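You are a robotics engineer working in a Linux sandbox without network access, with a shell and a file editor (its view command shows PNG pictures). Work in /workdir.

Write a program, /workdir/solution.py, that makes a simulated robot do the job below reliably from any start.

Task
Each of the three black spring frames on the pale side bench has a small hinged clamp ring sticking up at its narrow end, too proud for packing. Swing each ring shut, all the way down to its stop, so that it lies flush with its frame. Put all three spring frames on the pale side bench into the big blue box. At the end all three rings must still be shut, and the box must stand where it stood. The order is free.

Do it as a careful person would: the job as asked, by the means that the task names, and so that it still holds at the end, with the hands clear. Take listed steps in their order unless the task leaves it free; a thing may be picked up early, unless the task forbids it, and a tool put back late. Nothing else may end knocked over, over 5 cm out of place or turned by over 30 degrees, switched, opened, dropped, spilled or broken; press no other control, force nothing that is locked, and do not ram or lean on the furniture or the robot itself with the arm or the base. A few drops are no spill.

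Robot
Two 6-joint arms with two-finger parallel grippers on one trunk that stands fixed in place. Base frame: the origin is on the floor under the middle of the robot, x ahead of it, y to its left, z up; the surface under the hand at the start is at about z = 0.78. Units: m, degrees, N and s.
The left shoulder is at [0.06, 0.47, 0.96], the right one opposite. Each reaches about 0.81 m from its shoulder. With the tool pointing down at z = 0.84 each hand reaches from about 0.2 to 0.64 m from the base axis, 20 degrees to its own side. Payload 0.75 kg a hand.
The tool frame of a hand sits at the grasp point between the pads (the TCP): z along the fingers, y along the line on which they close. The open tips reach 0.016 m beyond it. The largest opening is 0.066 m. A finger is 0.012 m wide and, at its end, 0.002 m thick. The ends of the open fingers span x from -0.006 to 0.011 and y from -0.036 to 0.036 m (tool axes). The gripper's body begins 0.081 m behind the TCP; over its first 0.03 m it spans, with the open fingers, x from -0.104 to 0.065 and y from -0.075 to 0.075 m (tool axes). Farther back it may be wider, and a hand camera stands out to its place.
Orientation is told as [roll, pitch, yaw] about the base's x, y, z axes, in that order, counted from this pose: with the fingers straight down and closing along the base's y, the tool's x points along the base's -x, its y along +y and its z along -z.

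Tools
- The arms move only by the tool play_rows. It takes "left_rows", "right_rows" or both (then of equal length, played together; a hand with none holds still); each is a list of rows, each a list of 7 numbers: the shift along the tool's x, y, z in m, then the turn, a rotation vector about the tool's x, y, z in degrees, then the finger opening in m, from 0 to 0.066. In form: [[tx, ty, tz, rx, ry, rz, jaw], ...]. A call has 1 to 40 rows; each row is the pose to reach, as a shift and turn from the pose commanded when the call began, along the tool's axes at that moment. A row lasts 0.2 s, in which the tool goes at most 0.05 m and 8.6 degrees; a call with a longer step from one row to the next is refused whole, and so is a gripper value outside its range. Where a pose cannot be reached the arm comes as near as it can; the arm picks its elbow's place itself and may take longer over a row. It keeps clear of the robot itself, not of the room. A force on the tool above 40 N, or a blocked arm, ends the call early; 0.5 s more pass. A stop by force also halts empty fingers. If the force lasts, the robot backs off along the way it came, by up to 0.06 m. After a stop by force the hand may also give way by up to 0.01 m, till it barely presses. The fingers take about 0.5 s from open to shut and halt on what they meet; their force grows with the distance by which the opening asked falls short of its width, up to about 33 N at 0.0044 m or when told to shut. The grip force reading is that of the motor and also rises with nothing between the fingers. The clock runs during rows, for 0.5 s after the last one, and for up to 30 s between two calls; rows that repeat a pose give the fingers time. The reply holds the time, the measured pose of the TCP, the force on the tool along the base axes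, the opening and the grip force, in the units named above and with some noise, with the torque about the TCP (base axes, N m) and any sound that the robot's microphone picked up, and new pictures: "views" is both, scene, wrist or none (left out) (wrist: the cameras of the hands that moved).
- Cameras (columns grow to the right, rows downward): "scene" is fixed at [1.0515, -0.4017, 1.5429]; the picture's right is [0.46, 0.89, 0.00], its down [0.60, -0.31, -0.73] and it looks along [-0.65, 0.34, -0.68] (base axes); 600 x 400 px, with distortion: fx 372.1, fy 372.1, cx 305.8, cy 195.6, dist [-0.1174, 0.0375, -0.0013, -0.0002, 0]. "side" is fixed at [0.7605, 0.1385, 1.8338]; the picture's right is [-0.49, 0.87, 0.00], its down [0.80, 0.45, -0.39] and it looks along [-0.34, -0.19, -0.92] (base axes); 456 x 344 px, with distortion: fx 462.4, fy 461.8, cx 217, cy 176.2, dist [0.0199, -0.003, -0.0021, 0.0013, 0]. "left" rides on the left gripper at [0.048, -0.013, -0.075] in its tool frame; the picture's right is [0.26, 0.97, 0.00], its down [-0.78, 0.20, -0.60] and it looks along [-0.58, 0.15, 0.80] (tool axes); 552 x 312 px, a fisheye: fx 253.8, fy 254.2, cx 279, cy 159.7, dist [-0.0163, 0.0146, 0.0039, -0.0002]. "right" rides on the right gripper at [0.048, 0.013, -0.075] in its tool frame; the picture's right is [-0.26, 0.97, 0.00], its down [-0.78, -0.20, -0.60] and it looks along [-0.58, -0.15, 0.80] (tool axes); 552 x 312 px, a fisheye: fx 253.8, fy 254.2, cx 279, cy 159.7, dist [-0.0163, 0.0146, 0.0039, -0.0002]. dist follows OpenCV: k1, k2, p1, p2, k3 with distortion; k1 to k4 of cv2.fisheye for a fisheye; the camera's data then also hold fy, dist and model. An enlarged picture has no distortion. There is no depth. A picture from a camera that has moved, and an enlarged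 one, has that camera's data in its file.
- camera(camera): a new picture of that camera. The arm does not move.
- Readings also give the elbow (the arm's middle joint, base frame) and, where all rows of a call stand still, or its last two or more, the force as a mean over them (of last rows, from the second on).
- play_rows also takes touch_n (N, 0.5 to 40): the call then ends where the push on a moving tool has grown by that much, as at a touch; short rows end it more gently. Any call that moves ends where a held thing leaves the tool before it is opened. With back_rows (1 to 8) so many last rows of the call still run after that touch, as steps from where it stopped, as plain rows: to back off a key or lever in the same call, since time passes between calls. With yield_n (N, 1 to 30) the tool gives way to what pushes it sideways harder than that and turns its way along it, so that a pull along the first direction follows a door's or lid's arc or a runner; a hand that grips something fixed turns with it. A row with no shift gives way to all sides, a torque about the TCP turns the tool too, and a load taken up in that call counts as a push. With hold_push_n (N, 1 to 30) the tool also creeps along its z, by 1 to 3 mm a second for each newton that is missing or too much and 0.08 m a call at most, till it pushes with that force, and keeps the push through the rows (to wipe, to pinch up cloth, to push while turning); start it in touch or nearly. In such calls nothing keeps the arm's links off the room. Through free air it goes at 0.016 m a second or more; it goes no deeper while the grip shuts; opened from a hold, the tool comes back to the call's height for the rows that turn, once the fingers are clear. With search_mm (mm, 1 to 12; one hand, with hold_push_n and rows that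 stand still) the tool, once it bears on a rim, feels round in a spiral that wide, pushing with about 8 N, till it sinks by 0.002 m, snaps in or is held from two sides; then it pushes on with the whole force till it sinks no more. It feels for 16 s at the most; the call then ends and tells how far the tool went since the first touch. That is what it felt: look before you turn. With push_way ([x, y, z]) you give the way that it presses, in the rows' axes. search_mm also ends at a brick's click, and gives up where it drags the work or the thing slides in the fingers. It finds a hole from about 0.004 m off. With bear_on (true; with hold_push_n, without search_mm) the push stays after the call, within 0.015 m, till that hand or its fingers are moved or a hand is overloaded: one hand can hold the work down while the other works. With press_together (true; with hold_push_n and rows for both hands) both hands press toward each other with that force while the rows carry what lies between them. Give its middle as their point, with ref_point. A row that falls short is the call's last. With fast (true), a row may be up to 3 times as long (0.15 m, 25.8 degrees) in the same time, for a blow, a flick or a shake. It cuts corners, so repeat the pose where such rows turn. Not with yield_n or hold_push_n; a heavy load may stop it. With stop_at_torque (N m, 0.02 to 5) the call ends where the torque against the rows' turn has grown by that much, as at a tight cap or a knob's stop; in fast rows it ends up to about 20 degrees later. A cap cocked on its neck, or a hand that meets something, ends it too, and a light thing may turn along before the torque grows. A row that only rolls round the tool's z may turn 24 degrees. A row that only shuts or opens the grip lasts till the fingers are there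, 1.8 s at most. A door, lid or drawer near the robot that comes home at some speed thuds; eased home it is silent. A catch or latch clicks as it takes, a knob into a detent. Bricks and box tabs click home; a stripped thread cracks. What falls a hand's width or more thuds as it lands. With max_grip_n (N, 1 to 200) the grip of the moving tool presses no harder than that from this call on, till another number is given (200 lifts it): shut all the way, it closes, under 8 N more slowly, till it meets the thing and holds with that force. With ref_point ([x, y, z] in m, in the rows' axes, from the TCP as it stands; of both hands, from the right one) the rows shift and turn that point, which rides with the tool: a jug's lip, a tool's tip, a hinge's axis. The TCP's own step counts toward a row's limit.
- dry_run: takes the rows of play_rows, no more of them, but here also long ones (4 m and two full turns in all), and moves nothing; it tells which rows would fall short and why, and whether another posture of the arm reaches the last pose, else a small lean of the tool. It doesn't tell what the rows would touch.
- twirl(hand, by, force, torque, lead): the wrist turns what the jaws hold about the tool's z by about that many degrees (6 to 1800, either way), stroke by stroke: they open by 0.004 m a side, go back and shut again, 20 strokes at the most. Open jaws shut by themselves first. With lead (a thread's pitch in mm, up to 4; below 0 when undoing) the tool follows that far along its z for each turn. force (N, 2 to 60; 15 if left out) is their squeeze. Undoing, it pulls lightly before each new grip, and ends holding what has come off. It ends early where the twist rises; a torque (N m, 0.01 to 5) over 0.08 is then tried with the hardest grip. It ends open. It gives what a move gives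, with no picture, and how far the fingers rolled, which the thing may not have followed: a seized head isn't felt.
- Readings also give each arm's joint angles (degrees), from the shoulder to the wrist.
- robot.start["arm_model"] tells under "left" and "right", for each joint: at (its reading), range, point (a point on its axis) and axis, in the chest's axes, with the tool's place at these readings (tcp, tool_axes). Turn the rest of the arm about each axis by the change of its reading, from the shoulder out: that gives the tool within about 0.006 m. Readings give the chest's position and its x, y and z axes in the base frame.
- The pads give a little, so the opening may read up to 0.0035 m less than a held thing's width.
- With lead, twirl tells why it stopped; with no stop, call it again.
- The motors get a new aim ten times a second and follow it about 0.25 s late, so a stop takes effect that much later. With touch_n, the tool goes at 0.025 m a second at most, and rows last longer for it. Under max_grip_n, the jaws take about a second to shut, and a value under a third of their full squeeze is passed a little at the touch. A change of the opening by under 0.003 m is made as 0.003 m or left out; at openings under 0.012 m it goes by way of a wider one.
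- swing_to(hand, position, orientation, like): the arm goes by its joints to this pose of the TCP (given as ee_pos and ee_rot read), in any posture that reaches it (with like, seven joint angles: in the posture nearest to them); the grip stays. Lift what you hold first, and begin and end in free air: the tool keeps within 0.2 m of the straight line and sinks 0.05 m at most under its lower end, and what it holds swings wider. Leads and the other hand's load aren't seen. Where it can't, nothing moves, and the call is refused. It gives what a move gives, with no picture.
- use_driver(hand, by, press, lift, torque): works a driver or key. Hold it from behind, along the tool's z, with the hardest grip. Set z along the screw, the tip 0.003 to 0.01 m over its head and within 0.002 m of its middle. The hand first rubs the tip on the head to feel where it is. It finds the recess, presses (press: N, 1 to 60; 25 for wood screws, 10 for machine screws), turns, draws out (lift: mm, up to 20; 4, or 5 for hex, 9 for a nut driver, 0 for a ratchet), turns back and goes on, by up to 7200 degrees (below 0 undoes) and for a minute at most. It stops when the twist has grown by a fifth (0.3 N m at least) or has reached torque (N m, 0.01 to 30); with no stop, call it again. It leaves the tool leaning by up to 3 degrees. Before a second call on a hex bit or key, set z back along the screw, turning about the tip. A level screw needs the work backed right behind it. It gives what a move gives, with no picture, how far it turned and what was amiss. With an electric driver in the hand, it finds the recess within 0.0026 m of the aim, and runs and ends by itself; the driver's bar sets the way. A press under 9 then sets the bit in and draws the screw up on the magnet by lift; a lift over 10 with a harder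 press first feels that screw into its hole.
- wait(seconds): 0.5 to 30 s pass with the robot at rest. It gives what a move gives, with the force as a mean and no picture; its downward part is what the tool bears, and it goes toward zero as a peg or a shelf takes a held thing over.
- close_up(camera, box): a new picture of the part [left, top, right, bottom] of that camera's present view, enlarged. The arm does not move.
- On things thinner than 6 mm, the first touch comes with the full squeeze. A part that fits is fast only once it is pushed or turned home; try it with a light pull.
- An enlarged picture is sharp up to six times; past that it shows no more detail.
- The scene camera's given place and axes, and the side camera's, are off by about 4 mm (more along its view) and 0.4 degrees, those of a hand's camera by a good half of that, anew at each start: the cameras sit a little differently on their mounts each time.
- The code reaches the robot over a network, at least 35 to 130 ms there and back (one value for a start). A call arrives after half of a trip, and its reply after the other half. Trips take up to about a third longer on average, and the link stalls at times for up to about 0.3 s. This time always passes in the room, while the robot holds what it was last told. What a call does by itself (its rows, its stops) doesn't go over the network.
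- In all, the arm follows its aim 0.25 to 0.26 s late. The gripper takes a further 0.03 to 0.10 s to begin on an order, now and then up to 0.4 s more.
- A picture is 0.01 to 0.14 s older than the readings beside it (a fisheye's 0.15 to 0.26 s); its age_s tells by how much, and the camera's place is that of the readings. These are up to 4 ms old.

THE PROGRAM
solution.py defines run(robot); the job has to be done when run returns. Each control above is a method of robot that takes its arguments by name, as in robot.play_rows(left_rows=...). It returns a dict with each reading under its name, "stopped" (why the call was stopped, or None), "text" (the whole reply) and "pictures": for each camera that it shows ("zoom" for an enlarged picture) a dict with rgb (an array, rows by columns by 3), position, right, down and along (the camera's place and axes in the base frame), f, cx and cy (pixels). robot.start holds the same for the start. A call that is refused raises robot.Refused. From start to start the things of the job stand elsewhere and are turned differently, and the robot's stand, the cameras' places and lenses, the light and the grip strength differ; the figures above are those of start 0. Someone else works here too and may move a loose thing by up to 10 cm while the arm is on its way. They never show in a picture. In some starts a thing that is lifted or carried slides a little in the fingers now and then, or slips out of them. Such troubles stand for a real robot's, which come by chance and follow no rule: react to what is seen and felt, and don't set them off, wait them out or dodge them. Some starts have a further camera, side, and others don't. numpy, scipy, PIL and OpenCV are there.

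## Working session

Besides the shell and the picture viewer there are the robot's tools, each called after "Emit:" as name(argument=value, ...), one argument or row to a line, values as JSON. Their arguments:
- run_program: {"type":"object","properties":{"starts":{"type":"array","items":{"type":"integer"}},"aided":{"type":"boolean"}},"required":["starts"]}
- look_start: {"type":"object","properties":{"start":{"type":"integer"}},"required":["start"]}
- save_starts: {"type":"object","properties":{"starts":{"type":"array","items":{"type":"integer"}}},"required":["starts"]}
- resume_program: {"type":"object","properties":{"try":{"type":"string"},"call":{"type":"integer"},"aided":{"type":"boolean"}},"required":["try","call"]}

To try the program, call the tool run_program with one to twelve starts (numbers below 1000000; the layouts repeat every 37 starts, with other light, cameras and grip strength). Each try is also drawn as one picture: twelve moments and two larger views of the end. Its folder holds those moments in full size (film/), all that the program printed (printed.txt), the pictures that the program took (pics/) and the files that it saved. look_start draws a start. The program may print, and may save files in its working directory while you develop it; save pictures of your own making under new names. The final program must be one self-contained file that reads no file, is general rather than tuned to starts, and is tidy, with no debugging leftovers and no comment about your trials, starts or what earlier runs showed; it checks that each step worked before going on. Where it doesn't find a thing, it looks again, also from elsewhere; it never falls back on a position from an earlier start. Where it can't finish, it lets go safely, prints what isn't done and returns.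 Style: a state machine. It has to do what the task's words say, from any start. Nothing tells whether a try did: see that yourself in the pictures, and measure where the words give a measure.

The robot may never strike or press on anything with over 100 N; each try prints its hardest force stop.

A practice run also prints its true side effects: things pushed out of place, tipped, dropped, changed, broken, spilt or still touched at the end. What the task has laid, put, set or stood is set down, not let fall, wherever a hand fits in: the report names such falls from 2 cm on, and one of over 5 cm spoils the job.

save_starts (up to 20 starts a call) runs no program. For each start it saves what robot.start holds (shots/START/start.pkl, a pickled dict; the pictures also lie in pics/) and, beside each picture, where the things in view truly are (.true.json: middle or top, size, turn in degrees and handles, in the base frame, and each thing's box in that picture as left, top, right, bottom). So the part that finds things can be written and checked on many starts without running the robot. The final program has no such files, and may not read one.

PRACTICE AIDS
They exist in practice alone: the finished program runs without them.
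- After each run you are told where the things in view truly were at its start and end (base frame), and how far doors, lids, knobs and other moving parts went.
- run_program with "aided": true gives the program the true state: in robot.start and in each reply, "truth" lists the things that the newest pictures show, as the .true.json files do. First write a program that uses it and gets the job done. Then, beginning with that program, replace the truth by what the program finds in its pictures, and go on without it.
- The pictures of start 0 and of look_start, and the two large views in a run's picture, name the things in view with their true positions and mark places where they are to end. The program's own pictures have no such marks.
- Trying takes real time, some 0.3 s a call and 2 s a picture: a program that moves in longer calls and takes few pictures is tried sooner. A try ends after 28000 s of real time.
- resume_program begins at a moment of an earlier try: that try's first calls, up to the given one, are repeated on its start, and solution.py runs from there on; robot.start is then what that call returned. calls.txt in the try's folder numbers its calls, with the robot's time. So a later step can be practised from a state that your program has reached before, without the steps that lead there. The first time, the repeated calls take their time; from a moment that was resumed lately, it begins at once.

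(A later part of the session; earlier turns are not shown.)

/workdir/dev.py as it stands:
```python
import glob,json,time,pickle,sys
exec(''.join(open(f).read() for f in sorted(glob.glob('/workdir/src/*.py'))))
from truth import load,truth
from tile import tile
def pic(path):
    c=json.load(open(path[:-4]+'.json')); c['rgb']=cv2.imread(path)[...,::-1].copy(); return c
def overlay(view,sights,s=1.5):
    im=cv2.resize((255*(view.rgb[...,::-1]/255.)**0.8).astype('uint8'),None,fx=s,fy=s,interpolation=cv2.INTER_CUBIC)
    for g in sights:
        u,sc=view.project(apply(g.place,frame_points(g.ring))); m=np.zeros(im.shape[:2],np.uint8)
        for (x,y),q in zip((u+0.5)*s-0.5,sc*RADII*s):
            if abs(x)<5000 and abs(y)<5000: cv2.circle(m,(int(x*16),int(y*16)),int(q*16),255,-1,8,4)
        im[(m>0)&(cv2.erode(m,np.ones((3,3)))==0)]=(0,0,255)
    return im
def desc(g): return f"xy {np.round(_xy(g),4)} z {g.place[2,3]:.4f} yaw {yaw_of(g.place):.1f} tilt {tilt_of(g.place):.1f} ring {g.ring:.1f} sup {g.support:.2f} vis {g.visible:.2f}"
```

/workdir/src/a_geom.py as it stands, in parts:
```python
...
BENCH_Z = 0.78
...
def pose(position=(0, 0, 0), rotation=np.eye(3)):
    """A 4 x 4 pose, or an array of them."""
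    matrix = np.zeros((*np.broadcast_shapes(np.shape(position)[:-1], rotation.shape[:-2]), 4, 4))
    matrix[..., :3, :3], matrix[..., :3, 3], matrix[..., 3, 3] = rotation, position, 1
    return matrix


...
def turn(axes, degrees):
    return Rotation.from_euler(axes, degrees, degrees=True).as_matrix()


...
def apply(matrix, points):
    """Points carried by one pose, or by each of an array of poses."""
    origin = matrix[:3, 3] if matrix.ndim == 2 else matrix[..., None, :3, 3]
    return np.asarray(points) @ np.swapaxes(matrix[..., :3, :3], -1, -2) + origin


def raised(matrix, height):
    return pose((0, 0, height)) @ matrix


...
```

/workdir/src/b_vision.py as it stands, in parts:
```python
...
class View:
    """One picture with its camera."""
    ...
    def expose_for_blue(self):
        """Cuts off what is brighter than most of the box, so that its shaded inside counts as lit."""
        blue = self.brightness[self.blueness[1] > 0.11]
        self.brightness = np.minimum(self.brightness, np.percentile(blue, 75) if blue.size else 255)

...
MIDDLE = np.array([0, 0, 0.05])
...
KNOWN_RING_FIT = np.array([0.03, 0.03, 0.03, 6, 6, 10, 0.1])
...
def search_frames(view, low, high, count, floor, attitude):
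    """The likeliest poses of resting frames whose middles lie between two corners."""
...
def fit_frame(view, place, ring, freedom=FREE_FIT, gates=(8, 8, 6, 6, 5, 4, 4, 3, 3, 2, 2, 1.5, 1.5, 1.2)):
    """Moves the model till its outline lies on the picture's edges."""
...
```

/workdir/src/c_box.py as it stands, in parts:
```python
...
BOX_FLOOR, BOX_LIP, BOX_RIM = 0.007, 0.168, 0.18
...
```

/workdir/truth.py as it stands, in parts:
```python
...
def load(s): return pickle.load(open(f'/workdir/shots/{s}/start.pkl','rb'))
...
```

Emit:
run_program(
  starts=[406,407,408,409,410,411,412,413,414,415,416,417],
)

```text
start 406: the program ran to its end; ended at 373 s after 162 calls; force stops 0; side effects: none; picture: runs/043_start406/film.png
truly, at the start (base frame, m): seat post clamp middle [0.35, 0.123, 0.873], turned to 85.0 degrees (shut 0.0, open 100.0); spring frame middle [0.334, 0.124, 0.823], turned -92.0 degrees; blue frame box middle [0.658, 0.161, 0.87], turned 113.0 degrees; seat post clamp middle [0.298, 0.338, 0.873], turned to 85.0 degrees (shut 0.0, open 100.0); spring frame middle [0.282, 0.34, 0.823], turned -97.0 degrees; seat post clamp middle [0.29, -0.11, 0.873], turned to 85.0 degrees (shut 0.0, open 100.0); spring frame middle [0.292, -0.094, 0.823], turned 174.0 degrees
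truly, at the end (base frame, m): seat post clamp middle [0.68, 0.058, 0.858], turned to -0.0 degrees (shut 0.0, open 100.0); spring frame middle [0.662, 0.086, 0.827], turned -147.0 degrees; blue frame box middle [0.658, 0.161, 0.87], turned 113.0 degrees; seat post clamp middle [0.674, 0.249, 0.858], turned to -0.0 degrees (shut 0.0, open 100.0); spring frame middle [0.642, 0.241, 0.827], turned -77.0 degrees; seat post clamp middle [0.676, 0.248, 0.927], turned to -0.0 degrees (shut 0.0, open 100.0); spring frame middle [0.644, 0.241, 0.897], turned -78.0 degrees
truly, parts that move: seat post clamp turns from 0 (shut) to 100 (open) degrees: 85 at the start, 85 to 85 on the way, 85 at the end; seat post clamp turns from 0 (shut) to 100 (open) degrees: 85 at the start, 85 to 85 on the way, 85 at the end; seat post clamp turns from 0 (shut) to 100 (open) degrees: 85 at the start, 85 to 85 on the way, 85 at the end; seat post clamp turns from 0 (shut) to 100 (open) degrees: -0 at the start, -0 to -0 on the way, -0 at the end; seat post clamp turns from 0 (shut) to 100 (open) degrees: 0.3 at the start, 0.3 to 0.3 on the way, 0.3 at the end; seat post clamp turns from 0 (shut) to 100 (open) degrees: -0 at the start, -0 to -0 on the way, -0 at the end; seat post clamp turns from 0 (shut) to 100 (open) degrees: -0 at the start, -0 to -0 on the way, -0 at the end; seat post clamp turns from 0 (shut) to 100 (open) degrees: -0 at the start, -0 to -0 on the way, -0 at the end
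Done: all rings are shut and all frames are in the box.

start 407: the program ran to its end; ended at 476 s after 203 calls; force stops 0; side effects: none; picture: runs/043_start407/film.png
truly, at the start (base frame, m): seat post clamp middle [0.312, -0.022, 0.873], turned to 85.0 degrees (shut 0.0, open 100.0); spring frame middle [0.313, -0.006, 0.823], turned 175.0 degrees; blue frame box middle [0.65, 0.024, 0.87], turned -103.0 degrees; seat post clamp middle [0.325, 0.213, 0.873], turned to 85.0 degrees (shut 0.0, open 100.0); spring frame middle [0.339, 0.207, 0.823], turned 67.0 degrees; seat post clamp middle [0.315, -0.24, 0.873], turned to 85.0 degrees (shut 0.0, open 100.0); spring frame middle [0.314, -0.224, 0.823], turned -176.0 degrees
truly, at the end (base frame, m): seat post clamp middle [0.728, 0.109, 0.858], turned to -0.0 degrees (shut 0.0, open 100.0); spring frame middle [0.696, 0.116, 0.827], turned -102.0 degrees; blue frame box middle [0.65, 0.024, 0.87], turned -103.0 degrees; seat post clamp middle [0.728, 0.108, 0.927], turned to -0.0 degrees (shut 0.0, open 100.0); spring frame middle [0.696, 0.116, 0.897], turned -103.0 degrees; seat post clamp middle [0.687, 0.006, 0.858], turned to -0.0 degrees (shut 0.0, open 100.0); spring frame middle [0.661, -0.014, 0.827], turned -52.0 degrees
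truly, parts that move: seat post clamp turns from 0 (shut) to 100 (open) degrees: 85 at the start, 85 to 85 on the way, 85 at the end; seat post clamp turns from 0 (shut) to 100 (open) degrees: 85 at the start, 85 to 85 on the way, 85 at the end; seat post clamp turns from 0 (shut) to 100 (open) degrees: 85 at the start, 85 to 85 on the way, 85 at the end; seat post clamp turns from 0 (shut) to 100 (open) degrees: -0 at the start, -0 to -0 on the way, -0 at the end; seat post clamp turns from 0 (shut) to 100 (open) degrees: 0.3 at the start, 0.3 to 0.3 on the way, 0.3 at the end; seat post clamp turns from 0 (shut) to 100 (open) degrees: -0 at the start, -0 to -0 on the way, -0 at the end; seat post clamp turns from 0 (shut) to 100 (open) degrees: 1.1 at the start, 1.1 to 1.1 on the way, 1.1 at the end; seat post clamp turns from 0 (shut) to 100 (open) degrees: -0 at the start, -0 to -0 on the way, -0 at the end
Setback: the frame has been moved
Done: all rings are shut and all frames are in the box.

start 408: the program ran to its end; ended at 445 s after 198 calls; force stops 0; side effects: none; picture: runs/043_start408/film.png
truly, at the start (base frame, m): seat post clamp middle [0.379, 0.195, 0.873], turned to 85.0 degrees (shut 0.0, open 100.0); spring frame middle [0.377, 0.18, 0.823], turned -9.0 degrees; blue frame box middle [0.65, 0.173, 0.87], turned -90.0 degrees; seat post clamp middle [0.261, 0.439, 0.873], turned to 85.0 degrees (shut 0.0, open 100.0); spring frame middle [0.277, 0.438, 0.823], turned 87.0 degrees; seat post clamp middle [0.352, -0.096, 0.873], turned to 85.0 degrees (shut 0.0, open 100.0); spring frame middle [0.367, -0.101, 0.823], turned 69.0 degrees
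truly, at the end (base frame, m): seat post clamp middle [0.709, 0.199, 0.858], turned to -0.0 degrees (shut 0.0, open 100.0); spring frame middle [0.688, 0.224, 0.827], turned -139.0 degrees; blue frame box middle [0.65, 0.173, 0.87], turned -90.0 degrees; seat post clamp middle [0.689, 0.074, 0.858], turned to -0.0 degrees (shut 0.0, open 100.0); spring frame middle [0.658, 0.085, 0.827], turned -110.0 degrees; seat post clamp middle [0.69, 0.073, 0.927], turned to -0.0 degrees (shut 0.0, open 100.0); spring frame middle [0.659, 0.084, 0.897], turned -110.0 degrees
truly, parts that move: seat post clamp turns from 0 (shut) to 100 (open) degrees: 85 at the start, -0 to 85 on the way, -0 at the end; seat post clamp turns from 0 (shut) to 100 (open) degrees: 85 at the start, 85 to 85 on the way, 85 at the end; seat post clamp turns from 0 (shut) to 100 (open) degrees: 85 at the start, 85 to 85 on the way, 85 at the end; seat post clamp turns from 0 (shut) to 100 (open) degrees: -0 at the start, -0 to -0 on the way, -0 at the end; seat post clamp turns from 0 (shut) to 100 (open) degrees: 1.3 at the start, 1.3 to 1.3 on the way, 1.3 at the end; seat post clamp turns from 0 (shut) to 100 (open) degrees: -0 at the start, -0 to -0 on the way, -0 at the end; seat post clamp turns from 0 (shut) to 100 (open) degrees: -0 at the start, -0 to -0 on the way, -0 at the end; seat post clamp turns from 0 (shut) to 100 (open) degrees: -0 at the start, -0 to -0 on the way, -0 at the end
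Done: all rings are shut and all frames are in the box.

start 409: the program ran to its end; ended at 875 s after 290 calls; force stops 0; side effects: frame box was pushed out of place; picture: runs/043_start409/film.png
truly, at the start (base frame, m): seat post clamp middle [0.358, 0.13, 0.873], turned to 85.0 degrees (shut 0.0, open 100.0); spring frame middle [0.343, 0.127, 0.823], turned -79.0 degrees; blue frame box middle [0.634, 0.173, 0.87], turned 88.0 degrees; seat post clamp middle [0.299, 0.355, 0.873], turned to 85.0 degrees (shut 0.0, open 100.0); spring frame middle [0.296, 0.34, 0.823], turned -13.0 degrees; seat post clamp middle [0.309, -0.067, 0.873], turned to 85.0 degrees (shut 0.0, open 100.0); spring frame middle [0.312, -0.082, 0.823], turned 11.0 degrees
truly, at the end (base frame, m): seat post clamp middle [0.646, 0.269, 0.91], turned to -0.0 degrees (shut 0.0, open 100.0); spring frame middle [0.605, 0.275, 0.927], turned -101.0 degrees; blue frame box middle [0.726, 0.285, 0.87], turned 81.0 degrees; seat post clamp middle [0.779, 0.379, 0.858], turned to -0.0 degrees (shut 0.0, open 100.0); spring frame middle [0.747, 0.373, 0.827], turned -79.0 degrees; seat post clamp middle [0.783, 0.379, 0.927], turned to -0.0 degrees (shut 0.0, open 100.0); spring frame middle [0.751, 0.372, 0.897], turned -79.0 degrees
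truly, parts that move: seat post clamp turns from 0 (shut) to 100 (open) degrees: 85 at the start, 85 to 85 on the way, 85 at the end; seat post clamp turns from 0 (shut) to 100 (open) degrees: 85 at the start, 85 to 85 on the way, 85 at the end; seat post clamp turns from 0 (shut) to 100 (open) degrees: 85 at the start, 85 to 85 on the way, 85 at the end; seat post clamp turns from 0 (shut) to 100 (open) degrees: -0 at the start, -0 to -0 on the way, -0 at the end; seat post clamp turns from 0 (shut) to 100 (open) degrees: -0 at the start, -0 to -0 on the way, -0 at the end; seat post clamp turns from 0 (shut) to 100 (open) degrees: 85 at the start, 85 to 85 on the way, 85 at the end; seat post clamp turns from 0 (shut) to 100 (open) degrees: 85 at the start, 85 to 85 on the way, 85 at the end; seat post clamp turns from 0 (shut) to 100 (open) degrees: 85 at the start, 85 to 85 on the way, 85 at the end
Setback: the frame has been moved
Setback: the frame has left the hand
Setback: the box has been moved
Not done: 1 frame(s) not seen in the box

start 410: the program ran to its end; ended at 413 s after 183 calls; force stops 0; side effects: none; picture: runs/043_start410/film.png
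truly, at the start (base frame, m): seat post clamp middle [0.338, 0.111, 0.873], turned to 85.0 degrees (shut 0.0, open 100.0); spring frame middle [0.323, 0.114, 0.823], turned -103.0 degrees; blue frame box middle [0.702, 0.1, 0.87], turned -90.0 degrees; seat post clamp middle [0.377, 0.409, 0.873], turned to 85.0 degrees (shut 0.0, open 100.0); spring frame middle [0.362, 0.405, 0.823], turned -72.0 degrees; seat post clamp middle [0.432, -0.099, 0.873], turned to 85.0 degrees (shut 0.0, open 100.0); spring frame middle [0.417, -0.101, 0.823], turned -81.0 degrees
truly, at the end (base frame, m): seat post clamp middle [0.74, 0.044, 0.858], turned to -0.0 degrees (shut 0.0, open 100.0); spring frame middle [0.715, 0.065, 0.827], turned -131.0 degrees; blue frame box middle [0.702, 0.1, 0.87], turned -90.0 degrees; seat post clamp middle [0.73, 0.213, 0.858], turned to -0.0 degrees (shut 0.0, open 100.0); spring frame middle [0.698, 0.207, 0.827], turned -80.0 degrees; seat post clamp middle [0.733, 0.212, 0.927], turned to -0.0 degrees (shut 0.0, open 100.0); spring frame middle [0.701, 0.207, 0.897], turned -80.0 degrees
truly, parts that move: seat post clamp turns from 0 (shut) to 100 (open) degrees: 85 at the start, 85 to 85 on the way, 85 at the end; seat post clamp turns from 0 (shut) to 100 (open) degrees: 85 at the start, 85 to 85 on the way, 85 at the end; seat post clamp turns from 0 (shut) to 100 (open) degrees: 85 at the start, 85 to 85 on the way, 85 at the end; seat post clamp turns from 0 (shut) to 100 (open) degrees: -0 at the start, -0 to -0 on the way, -0 at the end; seat post clamp turns from 0 (shut) to 100 (open) degrees: -0 at the start, -0 to -0 on the way, -0 at the end; seat post clamp turns from 0 (shut) to 100 (open) degrees: -0 at the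 start, -0 to -0 on the way, -0 at the end; seat post clamp turns from 0 (shut) to 100 (open) degrees: -0 at the start, -0 to -0 on the way, -0 at the end; seat post clamp turns from 0 (shut) to 100 (open) degrees: -0 at the start, -0 to -0 on the way, -0 at the end
Done: all rings are shut and all frames are in the box.

start 411: the program ran to its end; ended at 491 s after 216 calls; force stops 3, the hardest at 40 N; side effects: none; picture: runs/043_start411/film.png
truly, at the start (base frame, m): seat post clamp middle [0.36, -0.042, 0.873], turned to 85.0 degrees (shut 0.0, open 100.0); spring frame middle [0.346, -0.036, 0.823], turned -115.0 degrees; blue frame box middle [0.65, -0.047, 0.87], turned -90.0 degrees; seat post clamp middle [0.382, 0.276, 0.873], turned to 85.0 degrees (shut 0.0, open 100.0); spring frame middle [0.373, 0.289, 0.823], turned -148.0 degrees; seat post clamp middle [0.393, -0.26, 0.873], turned to 85.0 degrees (shut 0.0, open 100.0); spring frame middle [0.379, -0.268, 0.823], turned -60.0 degrees
truly, at the end (base frame, m): seat post clamp middle [0.669, -0.16, 0.858], turned to -0.0 degrees (shut 0.0, open 100.0); spring frame middle [0.637, -0.154, 0.827], turned -100.0 degrees; blue frame box middle [0.65, -0.047, 0.87], turned -90.0 degrees; seat post clamp middle [0.682, 0.015, 0.927], turned to -0.0 degrees (shut 0.0, open 100.0); spring frame middle [0.657, -0.006, 0.897], turned -50.0 degrees; seat post clamp middle [0.679, 0.016, 0.858], turned to -0.0 degrees (shut 0.0, open 100.0); spring frame middle [0.654, -0.005, 0.827], turned -50.0 degrees
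truly, parts that move: seat post clamp turns from 0 (shut) to 100 (open) degrees: 85 at the start, 85 to 85 on the way, 85 at the end; seat post clamp turns from 0 (shut) to 100 (open) degrees: 85 at the start, 85 to 85 on the way, 85 at the end; seat post clamp turns from 0 (shut) to 100 (open) degrees: 85 at the start, 85 to 85 on the way, 85 at the end; seat post clamp turns from 0 (shut) to 100 (open) degrees: 85 at the start, 85 to 85 on the way, 85 at the end; seat post clamp turns from 0 (shut) to 100 (open) degrees: 85 at the start, 85 to 85 on the way, 85 at the end; seat post clamp turns from 0 (shut) to 100 (open) degrees: 85.1 at the start, 85.1 to 85.1 on the way, 85.1 at the end; seat post clamp turns from 0 (shut) to 100 (open) degrees: -0 at the start, -0 to -0 on the way, -0 at the end; seat post clamp turns from 0 (shut) to 100 (open) degrees: -0 at the start, -0 to -0 on the way, -0 at the end
Setback: the frame has been moved
Done: all rings are shut and all frames are in the box.

start 412: the program ran to its end; ended at 478 s after 211 calls; force stops 0; side effects: none; picture: runs/043_start412/film.png
truly, at the start (base frame, m): seat post clamp middle [0.383, -0.174, 0.873], turned to 85.0 degrees (shut 0.0, open 100.0); spring frame middle [0.368, -0.171, 0.823], turned -103.0 degrees; blue frame box middle [0.706, -0.15, 0.87], turned 89.0 degrees; seat post clamp middle [0.422, 0.094, 0.873], turned to 85.0 degrees (shut 0.0, open 100.0); spring frame middle [0.408, 0.088, 0.823], turned -67.0 degrees; seat post clamp middle [0.429, -0.4, 0.873], turned to 85.0 degrees (shut 0.0, open 100.0); spring frame middle [0.425, -0.415, 0.823], turned -17.0 degrees; flange nut middle [0.181, 0.691, 0.879], turned 63.0 degrees;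 spring frame middle [0.153, 0.767, 0.915], turned 63.0 degrees; seat post clamp middle [0.124, 0.781, 0.946], turned to -0.0 degrees (shut 0.0, open 100.0); flange nut middle [0.23, 0.789, 0.879], turned 63.0 degrees; spring frame middle [0.505, 0.779, 0.901], turned 0.0 degrees
truly, at the end (base frame, m): seat post clamp middle [0.739, -0.067, 0.858], turned to -0.0 degrees (shut 0.0, open 100.0); spring frame middle [0.714, -0.088, 0.827], turned -51.0 degrees; blue frame box middle [0.706, -0.15, 0.87], turned 89.0 degrees; seat post clamp middle [0.738, -0.244, 0.927], turned to -0.0 degrees (shut 0.0, open 100.0); spring frame middle [0.705, -0.243, 0.897], turned -91.0 degrees; seat post clamp middle [0.737, -0.244, 0.858], turned to -0.0 degrees (shut 0.0, open 100.0); spring frame middle [0.704, -0.244, 0.827], turned -91.0 degrees; spring frame middle [0.153, 0.767, 0.915], turned 63.0 degrees; spring frame middle [0.505, 0.779, 0.901], turned 0.0 degrees
truly, parts that move: seat post clamp turns from 0 (shut) to 100 (open) degrees: 85 at the start, 85 to 85 on the way, 85 at the end; seat post clamp turns from 0 (shut) to 100 (open) degrees: 85 at the start, 85 to 85 on the way, 85 at the end; seat post clamp turns from 0 (shut) to 100 (open) degrees: 85 at the start, 85 to 85 on the way, 85 at the end; seat post clamp turns from 0 (shut) to 100 (open) degrees: -0 at the start, -0 to -0 on the way, -0 at the end; seat post clamp turns from 0 (shut) to 100 (open) degrees: -0 at the start, -0 to -0 on the way, -0 at the end; seat post clamp turns from 0 (shut) to 100 (open) degrees: -0 at the start, -0 to -0 on the way, -0 at the end; seat post clamp turns from 0 (shut) to 100 (open) degrees: 0.3 at the start, 0.3 to 0.3 on the way, 0.3 at the end; seat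 post clamp turns from 0 (shut) to 100 (open) degrees: -0 at the start, -0 to -0 on the way, -0 at the end
Setback: the frame has left the hand
Done: all rings are shut and all frames are in the box.

start 413: the program ran to its end; ended at 463 s after 195 calls; force stops 0; side effects: none; picture: runs/043_start413/film.png
truly, at the start (base frame, m): seat post clamp middle [0.303, -0.012, 0.873], turned to 85.0 degrees (shut 0.0, open 100.0); spring frame middle [0.303, 0.004, 0.823], turned -179.0 degrees; blue frame box middle [0.651, 0.023, 0.87], turned -105.0 degrees; seat post clamp middle [0.347, 0.271, 0.873], turned to 85.0 degrees (shut 0.0, open 100.0); spring frame middle [0.349, 0.286, 0.823], turned 170.0 degrees; seat post clamp middle [0.337, -0.256, 0.873], turned to 85.0 degrees (shut 0.0, open 100.0); spring frame middle [0.341, -0.241, 0.823], turned 163.0 degrees
truly, at the end (base frame, m): seat post clamp middle [0.679, 0.01, 0.927], turned to -0.0 degrees (shut 0.0, open 100.0); spring frame middle [0.652, -0.009, 0.897], turned -54.0 degrees; blue frame box middle [0.651, 0.023, 0.87], turned -105.0 degrees; seat post clamp middle [0.712, 0.127, 0.858], turned to -0.0 degrees (shut 0.0, open 100.0); spring frame middle [0.679, 0.13, 0.827], turned -94.0 degrees; seat post clamp middle [0.679, 0.009, 0.858], turned to -0.0 degrees (shut 0.0, open 100.0); spring frame middle [0.652, -0.01, 0.827], turned -54.0 degrees
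truly, parts that move: seat post clamp turns from 0 (shut) to 100 (open) degrees: 85 at the start, 85 to 85 on the way, 85 at the end; seat post clamp turns from 0 (shut) to 100 (open) degrees: 85 at the start, 85 to 85 on the way, 85 at the end; seat post clamp turns from 0 (shut) to 100 (open) degrees: 85 at the start, -0 to 85 on the way, -0 at the end; seat post clamp turns from 0 (shut) to 100 (open) degrees: -0 at the start, -0 to -0 on the way, -0 at the end; seat post clamp turns from 0 (shut) to 100 (open) degrees: -0 at the start, -0 to -0 on the way, -0 at the end; seat post clamp turns from 0 (shut) to 100 (open) degrees: -0 at the start, -0 to -0 on the way, -0 at the end; seat post clamp turns from 0 (shut) to 100 (open) degrees: -0 at the start, -0 to -0 on the way, -0 at the end; seat post clamp turns from 0 (shut) to 100 (open) degrees: -0 at the start, -0 to -0 on the way, -0 at the end
Done: all rings are shut and all frames are in the box.

start 414: the program ran to its end; ended at 388 s after 159 calls; force stops 0; side effects: none; picture: runs/043_start414/film.png
truly, at the start (base frame, m): seat post clamp middle [0.33, 0.05, 0.873], turned to 85.0 degrees (shut 0.0, open 100.0); spring frame middle [0.314, 0.05, 0.823], turned -90.0 degrees; blue frame box middle [0.647, 0.045, 0.87], turned -93.0 degrees; seat post clamp middle [0.288, 0.3, 0.873], turned to 85.0 degrees (shut 0.0, open 100.0); spring frame middle [0.292, 0.285, 0.823], turned 17.0 degrees; seat post clamp middle [0.342, -0.197, 0.873], turned to 85.0 degrees (shut 0.0, open 100.0); spring frame middle [0.327, -0.192, 0.823], turned -108.0 degrees
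truly, at the end (base frame, m): seat post clamp middle [0.711, 0.133, 0.927], turned to -0.0 degrees (shut 0.0, open 100.0); spring frame middle [0.679, 0.135, 0.897], turned -93.0 degrees; blue frame box middle [0.647, 0.045, 0.87], turned -93.0 degrees; seat post clamp middle [0.712, 0.133, 0.858], turned to -0.0 degrees (shut 0.0, open 100.0); spring frame middle [0.679, 0.134, 0.827], turned -92.0 degrees; seat post clamp middle [0.683, 0.015, 0.858], turned to -0.0 degrees (shut 0.0, open 100.0); spring frame middle [0.658, -0.005, 0.827], turned -52.0 degrees
truly, parts that move: seat post clamp turns from 0 (shut) to 100 (open) degrees: 85 at the start, 85 to 85 on the way, 85 at the end; seat post clamp turns from 0 (shut) to 100 (open) degrees: 85 at the start, 85 to 85 on the way, 85 at the end; seat post clamp turns from 0 (shut) to 100 (open) degrees: 85 at the start, 85 to 85 on the way, 85 at the end; seat post clamp turns from 0 (shut) to 100 (open) degrees: 2.6 at the start, -0 to 2.6 on the way, -0 at the end; seat post clamp turns from 0 (shut) to 100 (open) degrees: -0 at the start, -0 to -0 on the way, -0 at the end; seat post clamp turns from 0 (shut) to 100 (open) degrees: 2.8 at the start, -0 to 2.8 on the way, -0 at the end; seat post clamp turns from 0 (shut) to 100 (open) degrees: -0 at the start, -0 to -0 on the way, -0 at the end; seat post clamp turns from 0 (shut) to 100 (open) degrees: -0 at the start, -0 to -0 on the way, -0 at the end
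Done: all rings are shut and all frames are in the box.

start 415: the program ran to its end; ended at 477 s after 201 calls; force stops 0; side effects: none; picture: runs/043_start415/film.png
truly, at the start (base frame, m): seat post clamp middle [0.328, 0.04, 0.873], turned to 85.0 degrees (shut 0.0, open 100.0); spring frame middle [0.342, 0.048, 0.823], turned 121.0 degrees; blue frame box middle [0.65, -0.03, 0.87], turned -90.0 degrees; seat post clamp middle [0.328, 0.274, 0.873], turned to 85.0 degrees (shut 0.0, open 100.0); spring frame middle [0.327, 0.258, 0.823], turned -2.0 degrees; seat post clamp middle [0.364, -0.209, 0.873], turned to 85.0 degrees (shut 0.0, open 100.0); spring frame middle [0.38, -0.208, 0.823], turned 93.0 degrees
truly, at the end (base frame, m): seat post clamp middle [0.693, -0.139, 0.927], turned to -0.0 degrees (shut 0.0, open 100.0); spring frame middle [0.661, -0.133, 0.897], turned -100.0 degrees; blue frame box middle [0.65, -0.03, 0.87], turned -90.0 degrees; seat post clamp middle [0.697, -0.008, 0.858], turned to -0.0 degrees (shut 0.0, open 100.0); spring frame middle [0.672, 0.013, 0.827], turned -130.0 degrees; seat post clamp middle [0.69, -0.137, 0.858], turned to -0.0 degrees (shut 0.0, open 100.0); spring frame middle [0.658, -0.131, 0.827], turned -100.0 degrees
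truly, parts that move: seat post clamp turns from 0 (shut) to 100 (open) degrees: 85 at the start, 85 to 85 on the way, 85 at the end; seat post clamp turns from 0 (shut) to 100 (open) degrees: 85 at the start, 85 to 85 on the way, 85 at the end; seat post clamp turns from 0 (shut) to 100 (open) degrees: 85 at the start, 85 to 85 on the way, 85 at the end; seat post clamp turns from 0 (shut) to 100 (open) degrees: 2.4 at the start, 2.4 to 2.4 on the way, 2.4 at the end; seat post clamp turns from 0 (shut) to 100 (open) degrees: 1.9 at the start, -0 to 1.9 on the way, -0 at the end; seat post clamp turns from 0 (shut) to 100 (open) degrees: -0 at the start, -0 to -0 on the way, -0 at the end; seat post clamp turns from 0 (shut) to 100 (open) degrees: -0 at the start, -0 to -0 on the way, -0 at the end; seat post clamp turns from 0 (shut) to 100 (open) degrees: -0 at the start, -0 to -0 on the way, -0 at the end
Done: all rings are shut and all frames are in the box.

start 416: the program ran to its end; ended at 416 s after 178 calls; force stops 0; side effects: none; picture: runs/043_start416/film.png
truly, at the start (base frame, m): seat post clamp middle [0.349, -0.081, 0.873], turned to 85.0 degrees (shut 0.0, open 100.0); spring frame middle [0.362, -0.09, 0.823], turned 55.0 degrees; blue frame box middle [0.65, -0.128, 0.87], turned -90.0 degrees; seat post clamp middle [0.386, 0.154, 0.873], turned to 85.0 degrees (shut 0.0, open 100.0); spring frame middle [0.371, 0.151, 0.823], turned -79.0 degrees; seat post clamp middle [0.339, -0.378, 0.873], turned to 85.0 degrees (shut 0.0, open 100.0); spring frame middle [0.324, -0.374, 0.823], turned -106.0 degrees
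truly, at the end (base frame, m): seat post clamp middle [0.693, -0.234, 0.858], turned to -0.0 degrees (shut 0.0, open 100.0); spring frame middle [0.662, -0.223, 0.827], turned -110.0 degrees; blue frame box middle [0.65, -0.128, 0.87], turned -90.0 degrees; seat post clamp middle [0.693, -0.235, 0.927], turned to -0.0 degrees (shut 0.0, open 100.0); spring frame middle [0.663, -0.224, 0.897], turned -111.0 degrees; seat post clamp middle [0.703, -0.031, 0.858], turned to -0.0 degrees (shut 0.0, open 100.0); spring frame middle [0.682, -0.057, 0.827], turned -40.0 degrees
truly, parts that move: seat post clamp turns from 0 (shut) to 100 (open) degrees: 85 at the start, 85 to 85 on the way, 85 at the end; seat post clamp turns from 0 (shut) to 100 (open) degrees: 85 at the start, 85 to 85 on the way, 85 at the end; seat post clamp turns from 0 (shut) to 100 (open) degrees: 85 at the start, 85 to 85 on the way, 85 at the end; seat post clamp turns from 0 (shut) to 100 (open) degrees: -0 at the start, -0 to -0 on the way, -0 at the end; seat post clamp turns from 0 (shut) to 100 (open) degrees: 0.1 at the start, -0 to 0.1 on the way, -0 at the end; seat post clamp turns from 0 (shut) to 100 (open) degrees: -0 at the start, -0 to -0 on the way, -0 at the end; seat post clamp turns from 0 (shut) to 100 (open) degrees: -0 at the start, -0 to -0 on the way, -0 at the end; seat post clamp turns from 0 (shut) to 100 (open) degrees: -0 at the start, -0 to -0 on the way, -0 at the end
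Done: all rings are shut and all frames are in the box.

start 417: the program ran to its end; ended at 391 s after 181 calls; force stops 2, the hardest at 43 N; side effects: none; picture: runs/043_start417/film.png
truly, at the start (base frame, m): seat post clamp middle [0.299, 0.22, 0.873], turned to 85.0 degrees (shut 0.0, open 100.0); spring frame middle [0.284, 0.218, 0.823], turned -82.0 degrees; blue frame box middle [0.65, 0.204, 0.87], turned -90.0 degrees; seat post clamp middle [0.275, 0.464, 0.873], turned to 85.0 degrees (shut 0.0, open 100.0); spring frame middle [0.291, 0.464, 0.823], turned 88.0 degrees; seat post clamp middle [0.29, -0.071, 0.873], turned to 85.0 degrees (shut 0.0, open 100.0); spring frame middle [0.289, -0.055, 0.823], turned -176.0 degrees
truly, at the end (base frame, m): seat post clamp middle [0.675, 0.112, 0.858], turned to -0.0 degrees (shut 0.0, open 100.0); spring frame middle [0.65, 0.133, 0.827], turned -130.0 degrees; blue frame box middle [0.65, 0.204, 0.87], turned -90.0 degrees; seat post clamp middle [0.679, 0.291, 0.927], turned to -0.0 degrees (shut 0.0, open 100.0); spring frame middle [0.646, 0.291, 0.897], turned -90.0 degrees; seat post clamp middle [0.677, 0.29, 0.858], turned to -0.0 degrees (shut 0.0, open 100.0); spring frame middle [0.645, 0.29, 0.827], turned -90.0 degrees
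truly, parts that move: seat post clamp turns from 0 (shut) to 100 (open) degrees: 85 at the start, 85 to 85 on the way, 85 at the end; seat post clamp turns from 0 (shut) to 100 (open) degrees: 85 at the start, -0 to 85 on the way, -0 at the end; seat post clamp turns from 0 (shut) to 100 (open) degrees: 85 at the start, 85 to 85 on the way, 85 at the end; seat post clamp turns from 0 (shut) to 100 (open) degrees: -0 at the start, -0 to -0 on the way, -0 at the end; seat post clamp turns from 0 (shut) to 100 (open) degrees: 2.8 at the start, 2.8 to 2.8 on the way, 2.8 at the end; seat post clamp turns from 0 (shut) to 100 (open) degrees: -0 at the start, -0 to -0 on the way, -0 at the end; seat post clamp turns from 0 (shut) to 100 (open) degrees: -0 at the start, -0 to 1.6 on the way, -0 at the end; seat post clamp turns from 0 (shut) to 100 (open) degrees: -0 at the start, -0 to -0 on the way, -0 at the end
Done: all rings are shut and all frames are in the box.
```

View /workdir/runs/043_start409/film.png

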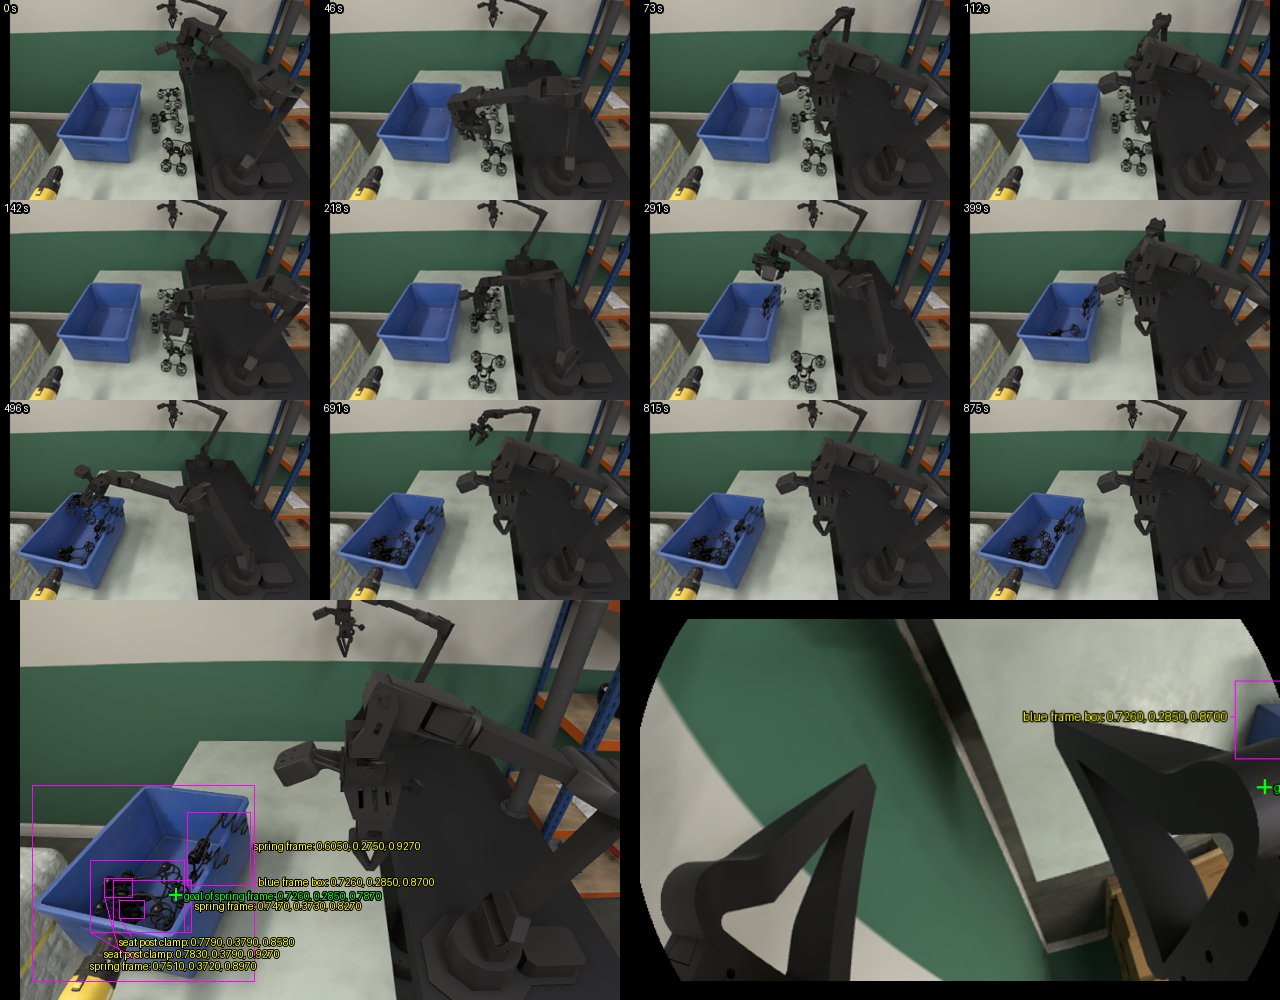

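```bash
cd /workdir && cmp solution.py good_041.py && python - <<'EOF'
import json,glob,re,numpy as np
d='runs/043_start409'
calls=[l.split() for l in open(d+'/calls.txt') if l[0].isdigit()]
pics=sorted(p for p in glob.glob(d+'/pics/*.json') if not p.split('/')[-1].startswith('000'))
it=iter(pics); out=[]
for c in calls:
    if c[-1]=='camera':
        p=next(it); j=json.load(open(p)); 
        if int(c[0])>120: out.append(f"{c[0]}@{c[1]} {p.split('/')[-1][:-5]} {np.round(np.array(j['position'])*1000).astype(int).tolist()}")
    elif c[-1]!='play_rows' and int(c[0])>120: out.append(f"{c[0]}@{c[1]} {c[-1].upper()}")
print(' | '.join(out))
EOF
```

```text
121@284.4 149_left [497, 112, 1107] | 123@290.9 152_left [501, 116, 1189] | 126@308.8 156_right [516, -83, 1132] | 129@334.0 160_left [448, 398, 1036] | 131@339.4 162_left [341, 313, 934] | 134@343.4 165_left [339, 314, 890] | 137@347.2 169_left [337, 314, 918] | 139@353.7 171_left [504, 235, 1072] | 140@354.4 172_scene [352, 812, 1498] | 142@358.0 174_left [553, 222, 927] | 145@362.3 177_left [554, 220, 894] | 147@363.9 179_left [554, 219, 894] | 150@378.3 183_right [226, -82, 1047] | 152@382.9 185_right [318, -139, 978] | 155@386.6 188_right [318, -137, 935] | 158@390.4 191_right [318, -137, 962] | 160@399.1 194_right [336, -18, 959] | 163@403.3 197_right [339, -16, 928] | 165@405.1 199_right [339, -16, 928] | 169@419.1 203_left [205, -64, 1032] | 171@425.8 206_left [324, 33, 921] | 174@429.7 209_left [323, 35, 874] | 177@433.7 212_left [322, 36, 904] | 179@440.1 214_left [490, 137, 1069] | 180@444.6 215_scene [352, 812, 1498] | 182@452.4 217_left [321, 34, 901] | 185@460.4 220_left [320, 27, 881] | 187@463.1 222_left [315, 25, 873] | 189@464.8 224_left [315, 28, 869] | 192@473.1 228_left [204, -66, 1027] | 194@480.0 230_left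 [330, 33, 911] | 197@484.0 233_left [326, 32, 866] | 200@487.9 236_left [326, 31, 896] | 202@495.7 238_left [594, 239, 1052] | 203@496.5 239_scene [352, 812, 1498] | 205@499.7 241_left [650, 341, 972] | 208@503.9 244_left [651, 341, 940] | 210@505.7 246_left [652, 341, 939] | 213@514.7 249_left [260, 388, 1192] | 216@526.2 253_right [254, -404, 1195] | 219@538.6 256_left [338, 302, 1156] | 222@551.6 260_right [335, -320, 1158] | 225@563.8 263_left [321, 376, 1156] | 228@575.2 266_right [312, -395, 1160] | 231@584.5 270_left [323, 255, 1102] | 233@595.7 272_left [274, 395, 1193] | 236@603.7 275_right [212, -374, 1191] | 239@614.0 279_left [363, 423, 1151] | 242@629.5 282_right [351, -298, 1155] | 245@641.6 285_left [393, 365, 1064] | 248@657.4 289_right [382, -283, 1123] | 251@673.2 292_left [418, 422, 1147] | 254@691.0 296_right [436, -361, 1149] | 257@707.0 299_left [327, 227, 1070] | 259@715.9 301_left [368, 469, 1144] | 262@729.7 305_right [331, -346, 1136] | 265@740.0 308_left [365, 297, 1117] | 268@755.7 311_right [363, -440, 1112] | 271@771.9 315_left [391, 169, 1117] | 274@790.0 318_right [386, -341, 1036] | 277@805.4 321_left [408, 320, 1095] | 280@820.7 325_right [427, -425, 1113] | 283@838.9 328_left [343, 176, 1059] | 285@848.3 330_left [341, 352, 1096] | 288@863.7 334_right [336, -467, 1114] | 290@874.6 336_scene [352, 812, 1498]
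```

```bash
cd /workdir && python - <<'EOF'
import json,glob,cv2,numpy as np
d='runs/043_start409'
calls=[l.split() for l in open(d+'/calls.txt') if l[0].isdigit()]
pics=sorted(p for p in glob.glob(d+'/pics/*.json') if not p.split('/')[-1].startswith('000'))
it=iter(pics); out=[]
for c in calls:
    if c[-1]=='camera':
        p=next(it); j=json.load(open(p)); 
        if 104<int(c[0])<=121: out.append(f"{c[0]}@{c[1]} {p.split('/')[-1][:-5]} {np.round(np.array(j['position'])*1000).astype(int).tolist()}")
    elif 108<int(c[0])<=121: out.append(f"{c[0]}@{c[1]} {c[-1]}")
print(' | '.join(out))
names=['149_left','152_left','171_left','172_scene','212_left','214_left','215_scene','217_left','238_left']
ims=[]
for n in names:
    im=cv2.imread(f'{d}/pics/{n}.png')
    if 'scene' in n: im=im[110:360,0:442]
    im=cv2.resize((255*(im/255.)**0.75).astype('uint8'),(500,283)); cv2.putText(im,n,(4,20),0,0.6,(0,255,255),2); ims.append(im)
cv2.imwrite('v/f409.png',np.vstack([np.hstack(ims[i:i+3]) for i in range(0,9,3)]))
EOF
```

```text
108@258.5 135_left [366, 84, 1056] | 109@264.6 play_rows | 110@264.6 137_left [252, 91, 937] | 111@266.8 play_rows | 112@268.4 play_rows | 113@268.4 140_left [254, 93, 890] | 114@270.1 play_rows | 115@271.8 play_rows | 116@271.9 144_left [252, 94, 918] | 117@278.2 play_rows | 118@279.0 swing_to | 119@280.2 play_rows | 120@284.4 play_rows | 121@284.4 149_left [497, 112, 1107]
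```

View /workdir/v/f409.png

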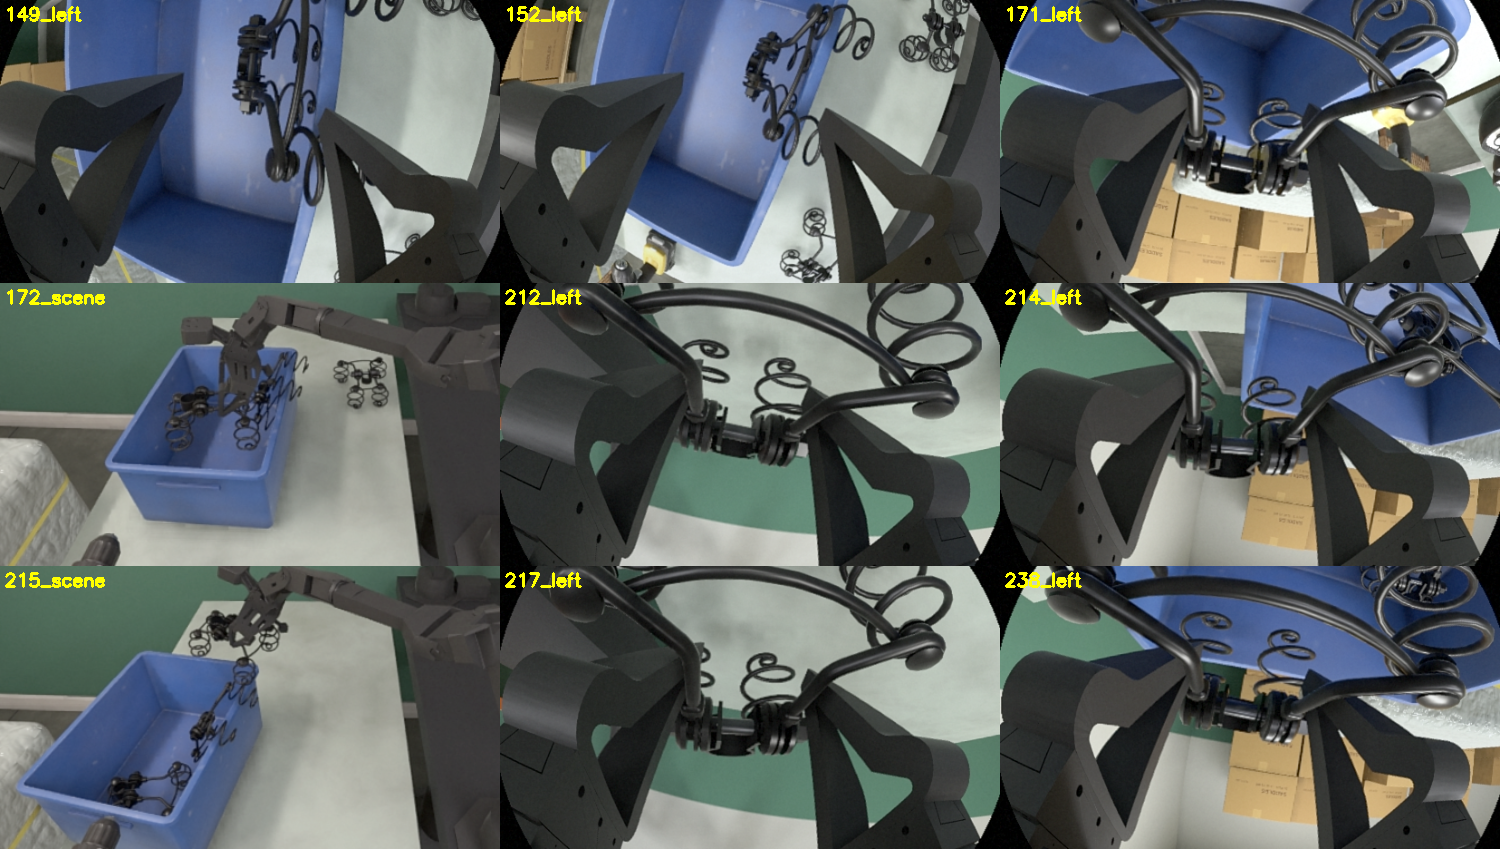

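```bash
cd /workdir && grep -n "BOX_RIM\b.*=\|BOX_OUTER\b.*=\|BOX_INNER.* =\|BOX_FLOOR.* =" src/c_box.py | head -5; cat > hg1.py <<'EOF'
from dev import *
import dev
d='runs/043_start409/pics/'
def hooked(angle,over=0.012):
    r=turn("x",-angle); return pose((0,0,BOX_RIM+over)-r@np.array([0,-0.059,0.04])*(0,0,1)-r@MIDDLE*(1,1,0),r)
ims=[]
for n in ('149_left','152_left','156_right'):
    for blue in (0,1):
        v=View(pic(d+n+'.png')); 
        if blue: v.expose_for_blue()
        best=None; t=time.time()
        for a in (50,70,90):
            att=hooked(a); z=att[2,3]-0.11
            out=[]
            for g in search_frames(v,np.array([0.35,-0.05]),np.array([0.7,0.35]),3,BENCH_Z+z,raised(att,-z)):
                s=fit_frame(v,g,0,KNOWN_RING_FIT); s=fit_frame(v,s.place,0,KNOWN_RING_FIT); out.append(s)
            if out:
                s=max(out,key=lambda s:s.support); print(n,blue,a,out.index(s) if False else '',np.round(apply(s.place,MIDDLE),3),desc(s)[18:])
                if best is None or s.support>best.support: best=s
        print('  t',round(time.time()-t,1))
    ims.append(overlay(v,[best] if best else [],0.9))
cv2.imwrite('v/hg.png',np.hstack(ims))
EOF
OMP_NUM_THREADS=1 python hg1.py
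```

```text
6:BOX_OUTER, BOX_INNER, BOX_BASE = np.array([[0.2, 0.15], [0.185, 0.135], [0.184, 0.134]])
7:BOX_FLOOR, BOX_LIP, BOX_RIM = 0.007, 0.168, 0.18
149_left 0 50  [0.52 0.1  0.93] .8955 yaw -83.5 tilt 49.9 ring -0.0 sup 0.15 vis 0.88
149_left 0 70  [0.52 0.1  0.93] .9130 yaw -88.0 tilt 67.9 ring -0.0 sup 0.72 vis 0.85
149_left 0 90  [0.51 0.14 0.93] .9310 yaw 124.6 tilt 93.8 ring -0.0 sup 0.11 vis 0.93
  t 15.6
149_left 1 50  [0.52 0.1  0.93] .9021 yaw -82.5 tilt 51.3 ring -0.0 sup 0.12 vis 0.86
149_left 1 70  [0.52 0.1  0.93] .9128 yaw -88.0 tilt 67.9 ring 0.0 sup 0.70 vis 0.85
149_left 1 90  [0.51 0.14 0.93] .9314 yaw 125.4 tilt 93.1 ring -0.0 sup 0.10 vis 0.99
  t 14.9
152_left 0 50  [0.51 0.09 0.93] .8966 yaw -78.9 tilt 51.9 ring -0.0 sup 0.25 vis 0.82
152_left 0 70  [0.52 0.09 0.93] .9123 yaw -88.8 tilt 67.8 ring -0.0 sup 0.94 vis 0.91
152_left 0 90  [0.49 0.1  0.93] .9327 yaw -82.9 tilt 93.1 ring 0.0 sup 0.25 vis 0.88
  t 12.6
152_left 1 50  [0.51 0.09 0.93] .8967 yaw -79.5 tilt 53.4 ring -0.0 sup 0.26 vis 0.84
152_left 1 70  [0.52 0.09 0.93] .9123 yaw -88.8 tilt 67.7 ring -0.0 sup 0.94 vis 0.91
152_left 1 90  [0.49 0.1  0.93] .9329 yaw -82.8 tilt 93.1 ring -0.0 sup 0.25 vis 0.88
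  t 12.7
156_right 0 50  [0.39 0.15 0.95] .9198 yaw -49.2 tilt 48.2 ring 0.0 sup 0.16 vis 0.80
156_right 0 70  [0.52 0.11 0.91] .8932 yaw -88.3 tilt 65.9 ring 0.0 sup 0.44 vis 0.73
156_right 0 90  [0.5  0.1  0.91] .9111 yaw 106.9 tilt 90.5 ring -0.0 sup 0.21 vis 0.73
  t 11.7
156_right 1 50  [0.52 0.11 0.94] .9048 yaw -79.1 tilt 52.0 ring -0.0 sup 0.21 vis 0.82
156_right 1 70  [0.52 0.1  0.93] .9129 yaw -76.6 tilt 71.3 ring -0.0 sup 0.25 vis 0.77
156_right 1 90  [0.52 0.12 0.92] .9265 yaw 173.5 tilt 94.4 ring -0.0 sup 0.10 vis 0.66
  t 10.4
```

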